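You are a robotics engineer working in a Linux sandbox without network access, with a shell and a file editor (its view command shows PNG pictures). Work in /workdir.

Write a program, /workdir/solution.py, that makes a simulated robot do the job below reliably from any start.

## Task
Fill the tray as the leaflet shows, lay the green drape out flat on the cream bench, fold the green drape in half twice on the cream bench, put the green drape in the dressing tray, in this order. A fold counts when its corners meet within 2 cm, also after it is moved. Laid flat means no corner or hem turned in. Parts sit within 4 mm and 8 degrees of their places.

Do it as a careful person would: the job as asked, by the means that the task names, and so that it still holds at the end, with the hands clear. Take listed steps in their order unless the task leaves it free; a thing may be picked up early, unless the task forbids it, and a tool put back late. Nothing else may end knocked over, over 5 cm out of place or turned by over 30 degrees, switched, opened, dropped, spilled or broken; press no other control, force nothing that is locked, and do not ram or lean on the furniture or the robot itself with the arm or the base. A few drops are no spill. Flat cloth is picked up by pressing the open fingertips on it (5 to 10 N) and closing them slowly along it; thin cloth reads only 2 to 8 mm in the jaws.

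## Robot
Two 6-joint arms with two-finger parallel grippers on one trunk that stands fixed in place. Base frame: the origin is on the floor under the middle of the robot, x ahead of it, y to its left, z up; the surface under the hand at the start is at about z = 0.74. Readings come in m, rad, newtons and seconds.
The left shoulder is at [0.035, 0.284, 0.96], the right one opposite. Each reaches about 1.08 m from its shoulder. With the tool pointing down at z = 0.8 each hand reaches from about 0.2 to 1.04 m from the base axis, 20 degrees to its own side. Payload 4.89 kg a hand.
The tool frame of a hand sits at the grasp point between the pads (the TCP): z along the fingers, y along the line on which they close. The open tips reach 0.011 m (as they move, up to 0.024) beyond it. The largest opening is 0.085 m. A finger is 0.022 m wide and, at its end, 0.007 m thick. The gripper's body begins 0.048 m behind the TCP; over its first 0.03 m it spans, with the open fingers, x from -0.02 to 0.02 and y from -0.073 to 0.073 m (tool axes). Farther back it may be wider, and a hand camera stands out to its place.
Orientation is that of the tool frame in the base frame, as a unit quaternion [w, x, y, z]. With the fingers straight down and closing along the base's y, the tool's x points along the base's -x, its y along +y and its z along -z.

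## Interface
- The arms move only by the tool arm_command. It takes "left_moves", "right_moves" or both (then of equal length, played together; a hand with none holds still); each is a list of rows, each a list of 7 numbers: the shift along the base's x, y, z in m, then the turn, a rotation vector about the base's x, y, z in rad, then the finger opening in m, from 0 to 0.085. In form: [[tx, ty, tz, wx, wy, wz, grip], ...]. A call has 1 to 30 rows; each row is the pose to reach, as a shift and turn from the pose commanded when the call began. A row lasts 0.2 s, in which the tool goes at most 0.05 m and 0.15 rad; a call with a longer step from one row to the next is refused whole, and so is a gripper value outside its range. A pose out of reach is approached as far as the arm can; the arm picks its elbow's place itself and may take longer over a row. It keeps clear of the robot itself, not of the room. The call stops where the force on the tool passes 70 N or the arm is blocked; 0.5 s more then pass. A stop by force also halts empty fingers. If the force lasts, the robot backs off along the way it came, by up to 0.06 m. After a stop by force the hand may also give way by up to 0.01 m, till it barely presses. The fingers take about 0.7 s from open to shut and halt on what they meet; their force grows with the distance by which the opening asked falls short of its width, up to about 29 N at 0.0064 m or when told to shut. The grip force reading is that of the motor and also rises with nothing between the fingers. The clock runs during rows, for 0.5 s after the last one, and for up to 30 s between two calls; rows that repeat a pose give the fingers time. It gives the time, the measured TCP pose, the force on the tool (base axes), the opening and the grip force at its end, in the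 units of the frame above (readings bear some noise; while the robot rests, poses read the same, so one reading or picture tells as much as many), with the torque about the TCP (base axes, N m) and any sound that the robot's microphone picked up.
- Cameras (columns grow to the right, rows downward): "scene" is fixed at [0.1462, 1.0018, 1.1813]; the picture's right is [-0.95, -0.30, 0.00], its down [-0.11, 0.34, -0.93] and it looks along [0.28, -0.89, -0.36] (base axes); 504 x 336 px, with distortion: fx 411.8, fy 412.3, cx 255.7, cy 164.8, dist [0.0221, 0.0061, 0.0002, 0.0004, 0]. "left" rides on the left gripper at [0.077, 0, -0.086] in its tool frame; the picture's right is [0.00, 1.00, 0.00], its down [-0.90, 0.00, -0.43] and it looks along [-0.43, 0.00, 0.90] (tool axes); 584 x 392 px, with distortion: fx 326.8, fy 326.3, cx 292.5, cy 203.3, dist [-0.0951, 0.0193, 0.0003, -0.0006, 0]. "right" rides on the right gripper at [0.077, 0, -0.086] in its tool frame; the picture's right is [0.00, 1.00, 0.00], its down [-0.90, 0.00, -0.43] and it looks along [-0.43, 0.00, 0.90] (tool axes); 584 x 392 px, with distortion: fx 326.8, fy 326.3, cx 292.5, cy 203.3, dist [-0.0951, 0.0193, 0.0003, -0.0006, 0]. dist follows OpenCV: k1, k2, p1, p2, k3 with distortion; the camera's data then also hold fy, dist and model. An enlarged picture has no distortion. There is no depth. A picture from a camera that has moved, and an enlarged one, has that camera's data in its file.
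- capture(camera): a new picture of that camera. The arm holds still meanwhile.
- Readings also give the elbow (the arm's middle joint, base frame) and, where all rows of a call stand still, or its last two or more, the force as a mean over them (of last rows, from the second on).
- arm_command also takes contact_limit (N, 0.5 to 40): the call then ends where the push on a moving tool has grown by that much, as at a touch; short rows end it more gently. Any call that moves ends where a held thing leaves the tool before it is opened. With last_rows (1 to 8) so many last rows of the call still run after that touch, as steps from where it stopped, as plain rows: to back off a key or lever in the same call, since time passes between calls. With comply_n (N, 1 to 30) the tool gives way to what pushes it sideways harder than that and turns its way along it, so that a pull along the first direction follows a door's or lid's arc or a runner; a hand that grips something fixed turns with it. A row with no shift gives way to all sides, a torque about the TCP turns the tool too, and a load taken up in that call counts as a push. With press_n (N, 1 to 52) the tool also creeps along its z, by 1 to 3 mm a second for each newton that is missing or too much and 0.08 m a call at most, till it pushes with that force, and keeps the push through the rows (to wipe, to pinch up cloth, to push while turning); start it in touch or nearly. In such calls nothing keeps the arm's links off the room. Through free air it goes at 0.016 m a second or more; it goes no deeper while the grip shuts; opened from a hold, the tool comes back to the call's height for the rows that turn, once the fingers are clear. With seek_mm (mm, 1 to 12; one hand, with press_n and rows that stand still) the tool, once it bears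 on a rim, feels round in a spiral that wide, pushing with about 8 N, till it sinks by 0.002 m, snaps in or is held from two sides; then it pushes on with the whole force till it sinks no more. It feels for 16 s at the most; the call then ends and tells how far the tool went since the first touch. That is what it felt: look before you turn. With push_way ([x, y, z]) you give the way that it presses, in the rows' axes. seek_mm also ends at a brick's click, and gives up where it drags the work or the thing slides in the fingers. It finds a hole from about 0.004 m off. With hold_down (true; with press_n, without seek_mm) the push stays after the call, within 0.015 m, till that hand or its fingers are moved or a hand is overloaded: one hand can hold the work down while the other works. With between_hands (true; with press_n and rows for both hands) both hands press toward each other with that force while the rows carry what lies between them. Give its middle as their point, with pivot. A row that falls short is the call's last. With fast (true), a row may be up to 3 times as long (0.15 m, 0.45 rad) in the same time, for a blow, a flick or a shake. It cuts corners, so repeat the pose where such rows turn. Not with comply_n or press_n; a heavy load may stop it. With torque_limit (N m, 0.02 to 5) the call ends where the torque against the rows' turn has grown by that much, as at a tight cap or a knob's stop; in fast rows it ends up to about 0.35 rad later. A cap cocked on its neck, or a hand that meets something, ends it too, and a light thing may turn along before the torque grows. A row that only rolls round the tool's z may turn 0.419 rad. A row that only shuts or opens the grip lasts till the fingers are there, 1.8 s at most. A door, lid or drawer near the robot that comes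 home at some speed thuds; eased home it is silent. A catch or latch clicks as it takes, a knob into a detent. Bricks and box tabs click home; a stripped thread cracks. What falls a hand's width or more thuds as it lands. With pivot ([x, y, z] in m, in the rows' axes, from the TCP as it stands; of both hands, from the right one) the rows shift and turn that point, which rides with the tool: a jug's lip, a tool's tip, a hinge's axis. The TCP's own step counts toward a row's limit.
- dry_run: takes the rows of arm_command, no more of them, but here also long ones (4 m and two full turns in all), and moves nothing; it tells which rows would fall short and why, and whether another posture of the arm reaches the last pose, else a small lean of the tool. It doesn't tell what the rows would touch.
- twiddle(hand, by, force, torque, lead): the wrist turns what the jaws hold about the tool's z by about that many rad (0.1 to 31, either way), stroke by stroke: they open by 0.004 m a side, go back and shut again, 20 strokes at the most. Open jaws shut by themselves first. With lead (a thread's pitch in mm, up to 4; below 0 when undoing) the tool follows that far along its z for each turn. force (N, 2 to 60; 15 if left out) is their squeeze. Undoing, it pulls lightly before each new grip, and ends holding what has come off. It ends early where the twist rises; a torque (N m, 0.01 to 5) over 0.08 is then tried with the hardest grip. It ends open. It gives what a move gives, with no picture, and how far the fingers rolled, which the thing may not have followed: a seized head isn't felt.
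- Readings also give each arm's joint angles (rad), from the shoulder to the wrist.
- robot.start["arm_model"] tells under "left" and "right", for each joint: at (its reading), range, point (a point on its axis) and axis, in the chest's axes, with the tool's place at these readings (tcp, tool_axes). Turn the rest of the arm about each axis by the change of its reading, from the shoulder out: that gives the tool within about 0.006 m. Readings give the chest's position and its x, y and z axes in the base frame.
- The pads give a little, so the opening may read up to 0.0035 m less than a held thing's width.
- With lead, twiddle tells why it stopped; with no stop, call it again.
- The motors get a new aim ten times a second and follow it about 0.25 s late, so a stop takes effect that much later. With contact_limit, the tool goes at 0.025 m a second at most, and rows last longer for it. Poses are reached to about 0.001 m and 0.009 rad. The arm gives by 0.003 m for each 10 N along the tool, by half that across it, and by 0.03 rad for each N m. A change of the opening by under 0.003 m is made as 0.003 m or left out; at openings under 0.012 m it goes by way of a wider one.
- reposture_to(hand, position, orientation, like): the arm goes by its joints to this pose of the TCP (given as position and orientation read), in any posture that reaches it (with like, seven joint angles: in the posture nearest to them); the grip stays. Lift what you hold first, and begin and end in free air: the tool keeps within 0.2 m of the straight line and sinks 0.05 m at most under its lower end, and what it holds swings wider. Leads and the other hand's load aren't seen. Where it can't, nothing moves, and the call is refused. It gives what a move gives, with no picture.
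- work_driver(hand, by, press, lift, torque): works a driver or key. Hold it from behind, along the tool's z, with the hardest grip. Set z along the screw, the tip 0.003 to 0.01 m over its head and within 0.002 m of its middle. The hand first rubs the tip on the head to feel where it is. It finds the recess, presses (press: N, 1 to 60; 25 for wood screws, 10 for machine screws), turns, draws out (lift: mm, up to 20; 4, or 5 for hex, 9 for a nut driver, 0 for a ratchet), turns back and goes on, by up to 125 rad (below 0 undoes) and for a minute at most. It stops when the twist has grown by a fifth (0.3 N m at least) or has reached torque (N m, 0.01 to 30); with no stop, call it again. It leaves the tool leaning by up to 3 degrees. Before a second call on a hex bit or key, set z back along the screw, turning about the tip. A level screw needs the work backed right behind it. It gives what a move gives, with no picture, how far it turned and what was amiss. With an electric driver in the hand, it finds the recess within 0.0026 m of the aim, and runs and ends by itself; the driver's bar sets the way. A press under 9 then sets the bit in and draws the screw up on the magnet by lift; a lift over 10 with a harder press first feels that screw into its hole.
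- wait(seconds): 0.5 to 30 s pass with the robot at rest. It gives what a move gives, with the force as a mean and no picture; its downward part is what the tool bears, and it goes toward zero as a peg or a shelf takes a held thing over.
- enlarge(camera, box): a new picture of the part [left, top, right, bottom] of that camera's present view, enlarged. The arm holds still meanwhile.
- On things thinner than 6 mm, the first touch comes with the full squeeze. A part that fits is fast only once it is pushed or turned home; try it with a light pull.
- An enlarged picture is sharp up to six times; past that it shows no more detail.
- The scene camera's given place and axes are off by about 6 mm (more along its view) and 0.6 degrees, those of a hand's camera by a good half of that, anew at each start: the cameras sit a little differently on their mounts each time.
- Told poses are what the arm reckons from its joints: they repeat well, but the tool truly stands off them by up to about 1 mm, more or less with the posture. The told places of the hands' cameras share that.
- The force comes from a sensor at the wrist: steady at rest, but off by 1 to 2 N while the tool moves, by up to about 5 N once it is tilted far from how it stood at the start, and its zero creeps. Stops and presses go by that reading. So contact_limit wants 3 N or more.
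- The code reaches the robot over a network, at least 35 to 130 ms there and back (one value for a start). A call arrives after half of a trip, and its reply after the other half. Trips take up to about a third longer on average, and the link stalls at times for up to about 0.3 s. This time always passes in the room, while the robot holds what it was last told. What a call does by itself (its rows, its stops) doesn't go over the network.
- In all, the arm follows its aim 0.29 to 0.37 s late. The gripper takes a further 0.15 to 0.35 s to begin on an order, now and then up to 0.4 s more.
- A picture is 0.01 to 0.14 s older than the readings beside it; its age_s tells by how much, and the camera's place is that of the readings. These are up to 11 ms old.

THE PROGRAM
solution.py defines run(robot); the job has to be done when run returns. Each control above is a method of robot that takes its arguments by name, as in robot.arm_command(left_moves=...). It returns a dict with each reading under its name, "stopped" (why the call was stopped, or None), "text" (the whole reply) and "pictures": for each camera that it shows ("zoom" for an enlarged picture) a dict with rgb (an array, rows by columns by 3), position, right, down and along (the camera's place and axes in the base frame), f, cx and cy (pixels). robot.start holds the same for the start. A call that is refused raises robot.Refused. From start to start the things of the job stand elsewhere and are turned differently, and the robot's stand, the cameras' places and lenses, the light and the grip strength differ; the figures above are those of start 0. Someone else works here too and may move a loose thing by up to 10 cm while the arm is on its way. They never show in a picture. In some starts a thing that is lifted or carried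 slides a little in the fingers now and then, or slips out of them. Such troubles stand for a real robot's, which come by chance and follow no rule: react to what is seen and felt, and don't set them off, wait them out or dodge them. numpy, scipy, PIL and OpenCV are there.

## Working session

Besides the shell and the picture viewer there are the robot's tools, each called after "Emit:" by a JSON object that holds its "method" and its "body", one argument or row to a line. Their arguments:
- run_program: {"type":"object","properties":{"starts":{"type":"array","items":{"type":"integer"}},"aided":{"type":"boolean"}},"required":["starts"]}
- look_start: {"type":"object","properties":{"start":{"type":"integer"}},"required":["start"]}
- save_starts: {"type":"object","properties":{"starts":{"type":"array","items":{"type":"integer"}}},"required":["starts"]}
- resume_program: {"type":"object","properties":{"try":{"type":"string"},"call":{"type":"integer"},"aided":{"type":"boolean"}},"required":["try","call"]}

Start 0 reads:
time: 0.0
left_position: [0.6766, 0.1711, 1.0062]
left_orientation: [0.0, 0.001, 1.0, 0.0]
left_ft_force: [0.0, 0.0, 0.0]
left_ft_torque: [0.0, 0.0, 0.0]
left_grip_width: 0.0851
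left_grip_force: 0.1
left_joint angles: [0.18, 0.417, 0.0, 1.412, 1.829, 1.571, 0.18]
left_elbow: [0.2282, 0.3822, 1.3481]
right_position: [0.5463, -0.3956, 1.0502]
right_orientation: [0.001, 0.0, 1.0, -0.001]
right_ft_force: [0.0, 0.0, 0.0]
right_ft_torque: [0.0, 0.0, 0.0]
right_grip_width: 0.0851
right_grip_force: 0.0
right_joint angles: [-0.227, -0.03, 0.0, 1.84, 1.81, 1.573, -0.227]
right_elbow: [0.0491, -0.4101, 1.3849]
chest position: [0.0, 0.0, 0.96]
chest axes: [[1.0, -0.0002, 0.0], [0.0002, 1.0, 0.0], [0.0, 0.0, 1.0]]
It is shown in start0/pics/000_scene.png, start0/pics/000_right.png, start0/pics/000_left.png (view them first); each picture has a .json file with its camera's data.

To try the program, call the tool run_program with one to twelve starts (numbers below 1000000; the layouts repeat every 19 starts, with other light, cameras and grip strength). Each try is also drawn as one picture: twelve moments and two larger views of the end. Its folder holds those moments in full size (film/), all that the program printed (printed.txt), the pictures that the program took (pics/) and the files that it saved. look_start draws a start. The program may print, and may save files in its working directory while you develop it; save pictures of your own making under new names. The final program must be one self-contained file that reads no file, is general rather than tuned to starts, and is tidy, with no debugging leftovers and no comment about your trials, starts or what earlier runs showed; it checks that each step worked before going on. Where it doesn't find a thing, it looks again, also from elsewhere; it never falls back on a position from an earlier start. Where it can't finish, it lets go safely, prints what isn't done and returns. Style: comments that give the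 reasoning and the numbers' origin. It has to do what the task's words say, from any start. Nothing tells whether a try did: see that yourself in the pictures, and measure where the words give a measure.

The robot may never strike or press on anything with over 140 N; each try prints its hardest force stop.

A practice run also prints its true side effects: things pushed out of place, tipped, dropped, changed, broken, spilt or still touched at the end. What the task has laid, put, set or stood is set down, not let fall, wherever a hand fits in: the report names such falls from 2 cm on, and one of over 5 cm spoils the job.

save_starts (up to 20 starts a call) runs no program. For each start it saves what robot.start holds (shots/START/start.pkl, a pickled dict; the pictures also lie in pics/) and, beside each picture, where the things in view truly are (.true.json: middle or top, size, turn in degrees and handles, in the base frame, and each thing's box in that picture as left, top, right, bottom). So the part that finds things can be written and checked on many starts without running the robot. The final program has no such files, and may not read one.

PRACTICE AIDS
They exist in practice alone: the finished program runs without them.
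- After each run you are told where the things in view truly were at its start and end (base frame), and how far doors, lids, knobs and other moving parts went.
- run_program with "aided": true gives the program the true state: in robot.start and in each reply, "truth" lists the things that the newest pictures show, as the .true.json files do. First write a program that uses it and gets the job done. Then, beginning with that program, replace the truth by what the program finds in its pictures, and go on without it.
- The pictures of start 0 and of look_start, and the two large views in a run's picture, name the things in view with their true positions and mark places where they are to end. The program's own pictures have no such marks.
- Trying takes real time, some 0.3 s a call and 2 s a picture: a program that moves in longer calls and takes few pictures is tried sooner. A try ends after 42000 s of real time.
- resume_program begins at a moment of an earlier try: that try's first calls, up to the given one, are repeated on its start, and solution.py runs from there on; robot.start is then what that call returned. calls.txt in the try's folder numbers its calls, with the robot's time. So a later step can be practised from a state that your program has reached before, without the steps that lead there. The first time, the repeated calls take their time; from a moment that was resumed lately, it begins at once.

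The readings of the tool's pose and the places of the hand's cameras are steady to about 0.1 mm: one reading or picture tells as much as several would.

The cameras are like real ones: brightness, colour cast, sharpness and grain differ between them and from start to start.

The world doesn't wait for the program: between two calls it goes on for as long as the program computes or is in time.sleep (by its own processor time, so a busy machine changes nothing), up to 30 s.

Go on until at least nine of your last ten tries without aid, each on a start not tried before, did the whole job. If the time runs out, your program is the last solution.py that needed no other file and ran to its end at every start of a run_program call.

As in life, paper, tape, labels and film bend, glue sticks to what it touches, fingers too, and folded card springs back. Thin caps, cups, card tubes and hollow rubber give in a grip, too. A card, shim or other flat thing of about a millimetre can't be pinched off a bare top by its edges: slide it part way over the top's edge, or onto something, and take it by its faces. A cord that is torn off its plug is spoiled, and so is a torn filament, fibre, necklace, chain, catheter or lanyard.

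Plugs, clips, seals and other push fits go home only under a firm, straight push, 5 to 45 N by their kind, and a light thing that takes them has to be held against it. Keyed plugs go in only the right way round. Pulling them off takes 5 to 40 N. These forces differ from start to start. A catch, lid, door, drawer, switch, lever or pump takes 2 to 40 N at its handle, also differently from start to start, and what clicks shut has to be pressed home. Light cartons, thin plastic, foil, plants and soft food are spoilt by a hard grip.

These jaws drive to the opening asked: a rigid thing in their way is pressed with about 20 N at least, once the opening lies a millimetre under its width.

```bash
cd /workdir; ls -laR . | head -50; cat start0/pics/*.json; nproc; free -g; python3 -c "import cv2, numpy, scipy; print(cv2.__version__, numpy.__version__, scipy.__version__)"; pip list 2>/dev/null
```

```text
.:
total 16
drwxr-xr-x  4 agent agent 4096 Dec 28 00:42 .
drwxr-xr-x 22 root  root  4096 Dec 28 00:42 ..
drwxr-xr-x  2 agent agent 4096 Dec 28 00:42 pics
drwxr-xr-x  3 agent agent 4096 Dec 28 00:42 start0

./pics:
total 8
drwxr-xr-x 2 agent agent 4096 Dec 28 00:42 .
drwxr-xr-x 4 agent agent 4096 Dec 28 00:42 ..

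./start0:
total 12
drwxr-xr-x 3 agent agent 4096 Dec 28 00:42 .
drwxr-xr-x 4 agent agent 4096 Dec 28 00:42 ..
drwxr-xr-x 2 agent agent 4096 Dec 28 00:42 pics

./start0/pics:
total 820
drwxr-xr-x 2 agent agent   4096 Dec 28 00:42 .
drwxr-xr-x 3 agent agent   4096 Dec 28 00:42 ..
-rw-r--r-- 1 agent agent    276 Jan  1  1970 000_left.json
-rw-r--r-- 1 agent agent 283945 Jan  1  1970 000_left.png
-rw-r--r-- 1 agent agent    276 Jan  1  1970 000_right.json
-rw-r--r-- 1 agent agent 282347 Jan  1  1970 000_right.png
-rw-r--r-- 1 agent agent    273 Jan  1  1970 000_scene.json
-rw-r--r-- 1 agent agent 247831 Jan  1  1970 000_scene.png
{"position": [0.5996, 0.1708, 1.0913], "right": [0.0019, 1.0, -0.0006], "down": [0.9032, -0.0014, 0.4291], "along": [0.4291, -0.0013, -0.9032], "f": 326.8, "cx": 292.5, "cy": 203.3, "fy": 326.3, "dist": [-0.0951, 0.0193, 0.0003, -0.0006, 0], "model": "radial", "age_s": 0.037}{"position": [0.4692, -0.3957, 1.1361], "right": [0.0013, 1.0, -0.002], "down": [0.9026, -0.0004, 0.4304], "along": [0.4304, -0.0024, -0.9026], "f": 326.8, "cx": 292.5, "cy": 203.3, "fy": 326.3, "dist": [-0.0951, 0.0193, 0.0003, -0.0006, 0], "model": "radial", "age_s": 0.048}{"position": [0.1462, 1.0018, 1.1813], "right": [-0.9534, -0.3016, 0.0], "down": [-0.1082, 0.342, -0.9335], "along": [0.2815, -0.89, -0.3587], "f": 411.8, "cx": 255.7, "cy": 164.8, "fy": 412.3, "dist": [0.0221, 0.0061, 0.0002, 0.0004, 0], "model": "radial", "age_s": 0.028}2
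               total        used        free      shared  buff/cache   available
Mem:               3           0           3           0           0           3
Swap:              0           0           0
4.12.0 2.3.5 1.16.1
```

View /workdir/start0/pics/000_scene.png

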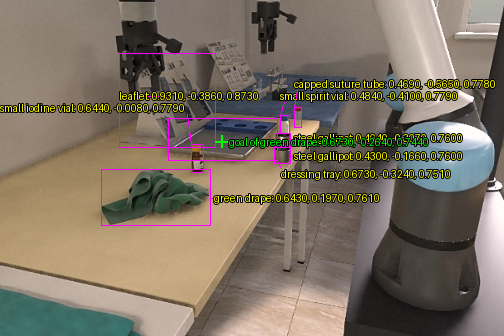

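View /workdir/start0/pics/000_left.png

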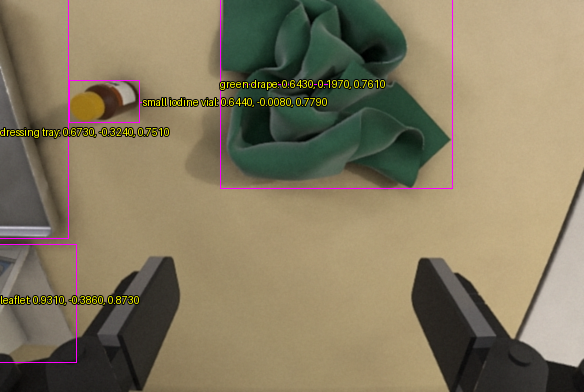

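View /workdir/start0/pics/000_right.png

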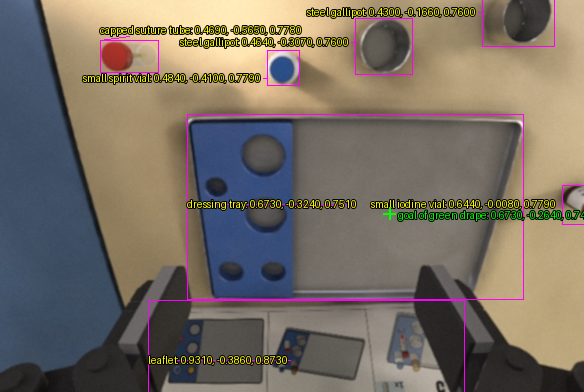

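Emit:
{"method": "save_starts", "body": {
  "starts": [0,1,2,3,4,5,6,7,8,9,10,11,12,13,14,15,16,17,18]
}}

```text
shots/0: start.pkl, pics/000_scene.true.json, pics/000_right.true.json, pics/000_left.true.json
shots/1: start.pkl, pics/000_scene.true.json, pics/000_right.true.json, pics/000_left.true.json
shots/2: start.pkl, pics/000_scene.true.json, pics/000_right.true.json, pics/000_left.true.json
shots/3: start.pkl, pics/000_scene.true.json, pics/000_right.true.json, pics/000_left.true.json
shots/4: start.pkl, pics/000_scene.true.json, pics/000_right.true.json, pics/000_left.true.json
shots/5: start.pkl, pics/000_scene.true.json, pics/000_right.true.json, pics/000_left.true.json
shots/6: start.pkl, pics/000_scene.true.json, pics/000_right.true.json, pics/000_left.true.json
shots/7: start.pkl, pics/000_scene.true.json, pics/000_right.true.json, pics/000_left.true.json
shots/8: start.pkl, pics/000_scene.true.json, pics/000_right.true.json, pics/000_left.true.json
shots/9: start.pkl, pics/000_scene.true.json, pics/000_right.true.json, pics/000_left.true.json
shots/10: start.pkl, pics/000_scene.true.json, pics/000_right.true.json, pics/000_left.true.json
shots/11: start.pkl, pics/000_scene.true.json, pics/000_right.true.json, pics/000_left.true.json
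shots/12: start.pkl, pics/000_scene.true.json, pics/000_right.true.json, pics/000_left.true.json
shots/13: start.pkl, pics/000_scene.true.json, pics/000_right.true.json, pics/000_left.true.json
shots/14: start.pkl, pics/000_scene.true.json, pics/000_right.true.json, pics/000_left.true.json
shots/15: start.pkl, pics/000_scene.true.json, pics/000_right.true.json, pics/000_left.true.json
shots/16: start.pkl, pics/000_scene.true.json, pics/000_right.true.json, pics/000_left.true.json
shots/17: start.pkl, pics/000_scene.true.json, pics/000_right.true.json, pics/000_left.true.json
shots/18: start.pkl, pics/000_scene.true.json, pics/000_right.true.json, pics/000_left.true.json
```

Emit:
{"method": "look_start", "body": {
  "start": 1
}}

```text
time: 0.0
left_position: [0.6452, 0.0411, 0.998]
left_orientation: [0.001, 0.0, 1.0, 0.0]
left_ft_force: [0.0, 0.0, 0.0]
left_ft_torque: [0.0, 0.0, 0.0]
left_grip_width: 0.0853
left_grip_force: 0.0
left_joint angles: [0.38, 0.497, 0.0, 1.314, 1.813, 1.571, 0.38]
left_elbow: [0.2461, 0.338, 1.333]
right_position: [0.5501, -0.3481, 1.0517]
right_orientation: [0.0, 0.0, 1.0, 0.0]
right_ft_force: [0.0, 0.0, 0.0]
right_ft_torque: [0.0, 0.0, 0.0]
right_grip_width: 0.0853
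right_grip_force: 0.1
right_joint angles: [-0.127, -0.01, 0.0, 1.817, 1.806, 1.571, -0.127]
right_elbow: [0.0559, -0.4119, 1.3849]
chest position: [-0.0, -0.0001, 0.96]
chest axes: [[1.0, 0.0, 0.0], [0.0, 1.0, 0.0], [0.0, 0.0, 1.0]]
pictures: runs/002_start1/pics/000_scene.png, runs/002_start1/pics/000_right.png, runs/002_start1/pics/000_left.png
```

```bash
cd /workdir; ls -R shots/0; cat shots/0/pics/000_scene.true.json; echo; cat shots/0/pics/000_right.true.json; python3 -c "
import pickle
s=pickle.load(open('shots/0/start.pkl','rb'))
for k,v in s.items():
    if k!='pictures': print(k, v)
for k,v in s['pictures'].items():
    print(k, {a:(b if a!='rgb' else b.shape) for a,b in v.items()})
"
```

```text
shots/0:
pics
start.pkl

shots/0/pics:
000_left.json
000_left.png
000_left.true.json
000_right.json
000_right.png
000_right.true.json
000_scene.json
000_scene.png
000_scene.true.json
{"time_s": 0.0, "things": [{"name": "steel gallipot", "centre": [0.43, -0.166, 0.76], "size": [0.051, 0.05, 0.04], "yaw": 42.0, "tilt": 0, "foot_top_z": [0.74, 0.78], "box": [274, 146, 290, 163]}, {"name": "steel gallipot", "centre": [0.464, -0.307, 0.76], "size": [0.051, 0.05, 0.04], "yaw": -86.0, "tilt": 0, "foot_top_z": [0.74, 0.78], "box": [275, 133, 290, 147]}, {"name": "small iodine vial", "centre": [0.644, -0.008, 0.779], "size": [0.032, 0.032, 0.078], "yaw": -84.0, "tilt": 0, "foot_top_z": [0.74, 0.818], "box": [191, 144, 203, 172]}, {"name": "small spirit vial", "centre": [0.484, -0.41, 0.779], "size": [0.032, 0.032, 0.078], "yaw": 13.0, "tilt": 0, "foot_top_z": [0.74, 0.818], "box": [280, 115, 289, 133]}, {"name": "capped suture tube", "centre": [0.469, -0.565, 0.778], "size": [0.026, 0.026, 0.077], "yaw": -139.0, "tilt": 0, "foot_top_z": [0.74, 0.817], "box": [294, 107, 301, 127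]}, {"name": "green drape", "centre": [0.643, 0.197, 0.761], "corners": [[0.739, 0.301, 0.758], [0.577, 0.256, 0.778], [0.556, 0.103, 0.741], [0.732, 0.121, 0.744]], "top_z": 0.809, "own_corners": [[0.613, 0.203, 0.741], [0.556, 0.103, 0.741], [0.687, 0.202, 0.741], [0.689, 0.344, 0.741]], "lies_open": 0.22, "box": [101, 169, 210, 225]}, {"name": "cream bench", "top": [0.773, -0.079, 0.74], "size": [1.18, 0.73], "yaw": -90.0}, {"name": "dressing tray", "top": [0.673, -0.264, 0.744], "size": [0.266, 0.256], "yaw": -90.0}, {"name": "dressing tray", "centre": [0.673, -0.324, 0.751], "size": [0.4, 0.27, 0.022], "yaw": -90.0, "tilt": 0, "foot_top_z": [0.74, 0.762], "box": [168, 118, 277, 160]}, {"name": "leaflet", "centre": [0.931, -0.386, 0.873], "size": [0.42, 0.193, 0.265], "yaw": -88.0, "tilt": 0, "foot_top_z": [0.74, 1.005], "box": [119, 53, 215, 147]}]}
{"time_s": 0.0, "things": [{"name": "steel gallipot", "centre": [0.43, -0.166, 0.76], "size": [0.051, 0.05, 0.04], "yaw": 42.0, "tilt": 0, "foot_top_z": [0.74, 0.78], "box": [482, -8, 554, 46]}, {"name": "steel gallipot", "centre": [0.464, -0.307, 0.76], "size": [0.051, 0.05, 0.04], "yaw": -86.0, "tilt": 0, "foot_top_z": [0.74, 0.78], "box": [355, 18, 412, 74]}, {"name": "small iodine vial", "centre": [0.644, -0.008, 0.779], "size": [0.032, 0.032, 0.078], "yaw": -84.0, "tilt": 0, "foot_top_z": [0.74, 0.818], "box": [562, 185, 604, 224]}, {"name": "small spirit vial", "centre": [0.484, -0.41, 0.779], "size": [0.032, 0.032, 0.078], "yaw": 13.0, "tilt": 0, "foot_top_z": [0.74, 0.818], "box": [267, 50, 299, 85]}, {"name": "capped suture tube", "centre": [0.469, -0.565, 0.778], "size": [0.026, 0.026, 0.077], "yaw": -139.0, "tilt": 0, "foot_top_z": [0.74, 0.817], "box": [100, 40, 158, 72]}, {"name": "green drape", "centre": [0.643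, 0.197, 0.761], "corners": [[0.739, 0.301, 0.758], [0.577, 0.256, 0.778], [0.556, 0.103, 0.741], [0.732, 0.121, 0.744]], "top_z": 0.809, "own_corners": [[0.613, 0.203, 0.741], [0.556, 0.103, 0.741], [0.687, 0.202, 0.741], [0.689, 0.344, 0.741]], "lies_open": 0.22}, {"name": "cream bench", "top": [0.773, -0.079, 0.74], "size": [1.18, 0.73], "yaw": -90.0}, {"name": "dressing tray", "top": [0.673, -0.264, 0.744], "size": [0.266, 0.256], "yaw": -90.0}, {"name": "dressing tray", "centre": [0.673, -0.324, 0.751], "size": [0.4, 0.27, 0.022], "yaw": -90.0, "tilt": 0, "foot_top_z": [0.74, 0.762], "box": [187, 114, 523, 299]}, {"name": "leaflet", "centre": [0.931, -0.386, 0.873], "size": [0.42, 0.193, 0.265], "yaw": -88.0, "tilt": 0, "foot_top_z": [0.74, 1.005], "box": [148, 300, 464, 418]}]}stopped None
text time: 0.0
left_position: [0.6766, 0.1711, 1.0062]
left_orientation: [0.0, 0.001, 1.0, 0.0]
left_ft_force: [0.0, 0.0, 0.0]
left_ft_torque: [0.0, 0.0, 0.0]
left_grip_width: 0.0851
left_grip_force: 0.1
left_joint angles: [0.18, 0.417, 0.0, 1.412, 1.829, 1.571, 0.18]
left_elbow: [0.2282, 0.3822, 1.3481]
right_position: [0.5463, -0.3956, 1.0502]
right_orientation: [0.001, 0.0, 1.0, -0.001]
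right_ft_force: [0.0, 0.0, 0.0]
right_ft_torque: [0.0, 0.0, 0.0]
right_grip_width: 0.0851
right_grip_force: 0.0
right_joint angles: [-0.227, -0.03, 0.0, 1.84, 1.81, 1.573, -0.227]
right_elbow: [0.0491, -0.4101, 1.3849]
chest position: [0.0, 0.0, 0.96]
chest axes: [[1.0, -0.0002, 0.0], [0.0002, 1.0, 0.0], [0.0, 0.0, 1.0]]
time 0.0
left_position [0.6766, 0.1711, 1.0062]
left_orientation [0.0, 0.001, 1.0, 0.0]
left_ft_force [0.0, 0.0, 0.0]
left_ft_torque [0.0, 0.0, 0.0]
left_grip_width 0.0851
left_grip_force 0.1
left_joint angles [0.18, 0.417, 0.0, 1.412, 1.829, 1.571, 0.18]
left_elbow [0.2282, 0.3822, 1.3481]
right_position [0.5463, -0.3956, 1.0502]
right_orientation [0.001, 0.0, 1.0, -0.001]
right_ft_force [0.0, 0.0, 0.0]
right_ft_torque [0.0, 0.0, 0.0]
right_grip_width 0.0851
right_grip_force 0.0
right_joint angles [-0.227, -0.03, 0.0, 1.84, 1.81, 1.573, -0.227]
right_elbow [0.0491, -0.4101, 1.3849]
chest position [0.0, 0.0, 0.96]
chest axes [[1.0, -0.0002, 0.0], [0.0002, 1.0, 0.0], [0.0, 0.0, 1.0]]
arm_model {'left': {'at': [0.18047, 0.41748, 0.0, 1.41162, 1.82841, 1.57045, 0.17925], 'range': [[-2.96706, 2.96706], [-1.65806, 1.95477], [0.0, 0.0], [0.03491, 2.86234], [-1.15192, 4.76475], [-2.96706, 2.96706], [-3.05433, 3.05433]], 'point': [[0.06, 0.42, 0.0], [0.0352, 0.2842, 0.0], [0.0352, 0.2842, 0.0], [0.2283, 0.3822, 0.3885], [0.6011, 0.3141, 0.2883], [0.5783, 0.1892, 0.2883], [0.6766, 0.1712, 0.1882]], 'axis': [[0.0, 0.0, -1.0], [0.1796, 0.9837, 0.0], [0.0, 0.0, 0.0], [0.1796, 0.9837, 0.0], [-0.1796, -0.9837, 0.0], [0.9837, -0.1796, -0.0007], [0.0008, 0.0003, 1.0]], 'slides': [False, False, False, False, False, False, False], 'tcp': [0.6765, 0.1711, 0.0462], 'tool_axes': [[-1.0, 0.0013, 0.0008], [0.0013, 1.0, -0.0003], [-0.0008, -0.0003, -1.0]]}, 'right': {'at': [-0.22759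, -0.03019, 0.0, 1.83958, 1.8106, 1.57254, -0.22707], 'range': [[-2.96706, 2.96706], [-1.65806, 1.95477], [0.0, 0.0], [0.03491, 2.86234], [-1.15192, 4.76475], [-2.96706, 2.96706], [-3.05433, 3.05433]], 'point': [[0.06, -0.42, 0.0], [0.0911, -0.2856, 0.0], [0.0911, -0.2856, 0.0], [0.0491, -0.4103, 0.4248], [0.4201, -0.4962, 0.3322], [0.4488, -0.3725, 0.3322], [0.5463, -0.3953, 0.2323]], 'axis': [[0.0, 0.0, 1.0], [0.2256, 0.9742, 0.0], [0.0, 0.0, 0.0], [0.2256, 0.9742, 0.0], [-0.2256, -0.9742, 0.0], [-0.9742, 0.2256, -0.0013], [0.0009, -0.002, -1.0]], 'slides': [False, False, False, False, False, False, False], 'tcp': [0.5464, -0.3955, 0.0903], 'tool_axes': [[-1.0, 0.0005, -0.0009], [0.0005, 1.0, -0.002], [0.0009, -0.002, -1.0]]}}
scene {'position': array([0.1462, 1.0018, 1.1813]), 'right': array([-0.9534, -0.3016,  0.    ]), 'down': array([-0.1082,  0.342 , -0.9335]), 'along': array([ 0.2815, -0.89  , -0.3587]), 'f': 411.8, 'cx': 255.7, 'cy': 164.8, 'fy': 412.3, 'dist': array([0.0221, 0.0061, 0.0002, 0.0004, 0.    ]), 'model': 'radial', 'age_s': 0.028, 'rgb': (336, 504, 3)}
right {'position': array([ 0.4692, -0.3957,  1.1361]), 'right': array([ 0.0013,  1.    , -0.002 ]), 'down': array([ 9.026e-01, -4.000e-04,  4.304e-01]), 'along': array([ 0.4304, -0.0024, -0.9026]), 'f': 326.8, 'cx': 292.5, 'cy': 203.3, 'fy': 326.3, 'dist': array([-0.0951,  0.0193,  0.0003, -0.0006,  0.    ]), 'model': 'radial', 'age_s': 0.048, 'rgb': (392, 584, 3)}
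left {'position': array([0.5996, 0.1708, 1.0913]), 'right': array([ 1.9e-03,  1.0e+00, -6.0e-04]), 'down': array([ 0.9032, -0.0014,  0.4291]), 'along': array([ 0.4291, -0.0013, -0.9032]), 'f': 326.8, 'cx': 292.5, 'cy': 203.3, 'fy': 326.3, 'dist': array([-0.0951,  0.0193,  0.0003, -0.0006,  0.    ]), 'model': 'radial', 'age_s': 0.037, 'rgb': (392, 584, 3)}
```

```bash
cd /workdir; mkdir -p dev out; cat > dev/mont.py <<'E'
import sys, cv2, numpy as np
def mont(files, out, cols=3, scale=1.0, labels=None):
    ims=[cv2.imread(f) if isinstance(f,str) else f for f in files]
    h=max(i.shape[0] for i in ims); w=max(i.shape[1] for i in ims)
    rows=(len(ims)+cols-1)//cols
    M=np.zeros((rows*h,cols*w,3),np.uint8)
    for k,i in enumerate(ims):
        i=i.copy()
        lab=labels[k] if labels else (files[k][-32:] if isinstance(files[k],str) else str(k))
        cv2.putText(i,lab,(3,14),0,0.45,(0,0,0),3); cv2.putText(i,lab,(3,14),0,0.45,(255,255,255),1)
        M[k//cols*h:k//cols*h+i.shape[0],k%cols*w:k%cols*w+i.shape[1]]=i
    if scale!=1: M=cv2.resize(M,None,fx=scale,fy=scale,interpolation=cv2.INTER_AREA if scale<1 else cv2.INTER_CUBIC)
    cv2.imwrite(out,M)
if __name__=='__main__':
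    mont(sys.argv[4:],sys.argv[1],int(sys.argv[2]),float(sys.argv[3]))
E
python3 dev/mont.py out/scene.png 4 0.9 $(for i in $(seq 0 18); do echo shots/$i/pics/000_scene.png; done)
python3 dev/mont.py out/right.png 4 0.8 $(for i in $(seq 0 18); do echo shots/$i/pics/000_right.png; done)
python3 dev/mont.py out/left.png 4 0.8 $(for i in $(seq 0 18); do echo shots/$i/pics/000_left.png; done)
```

```text
(no output)
```

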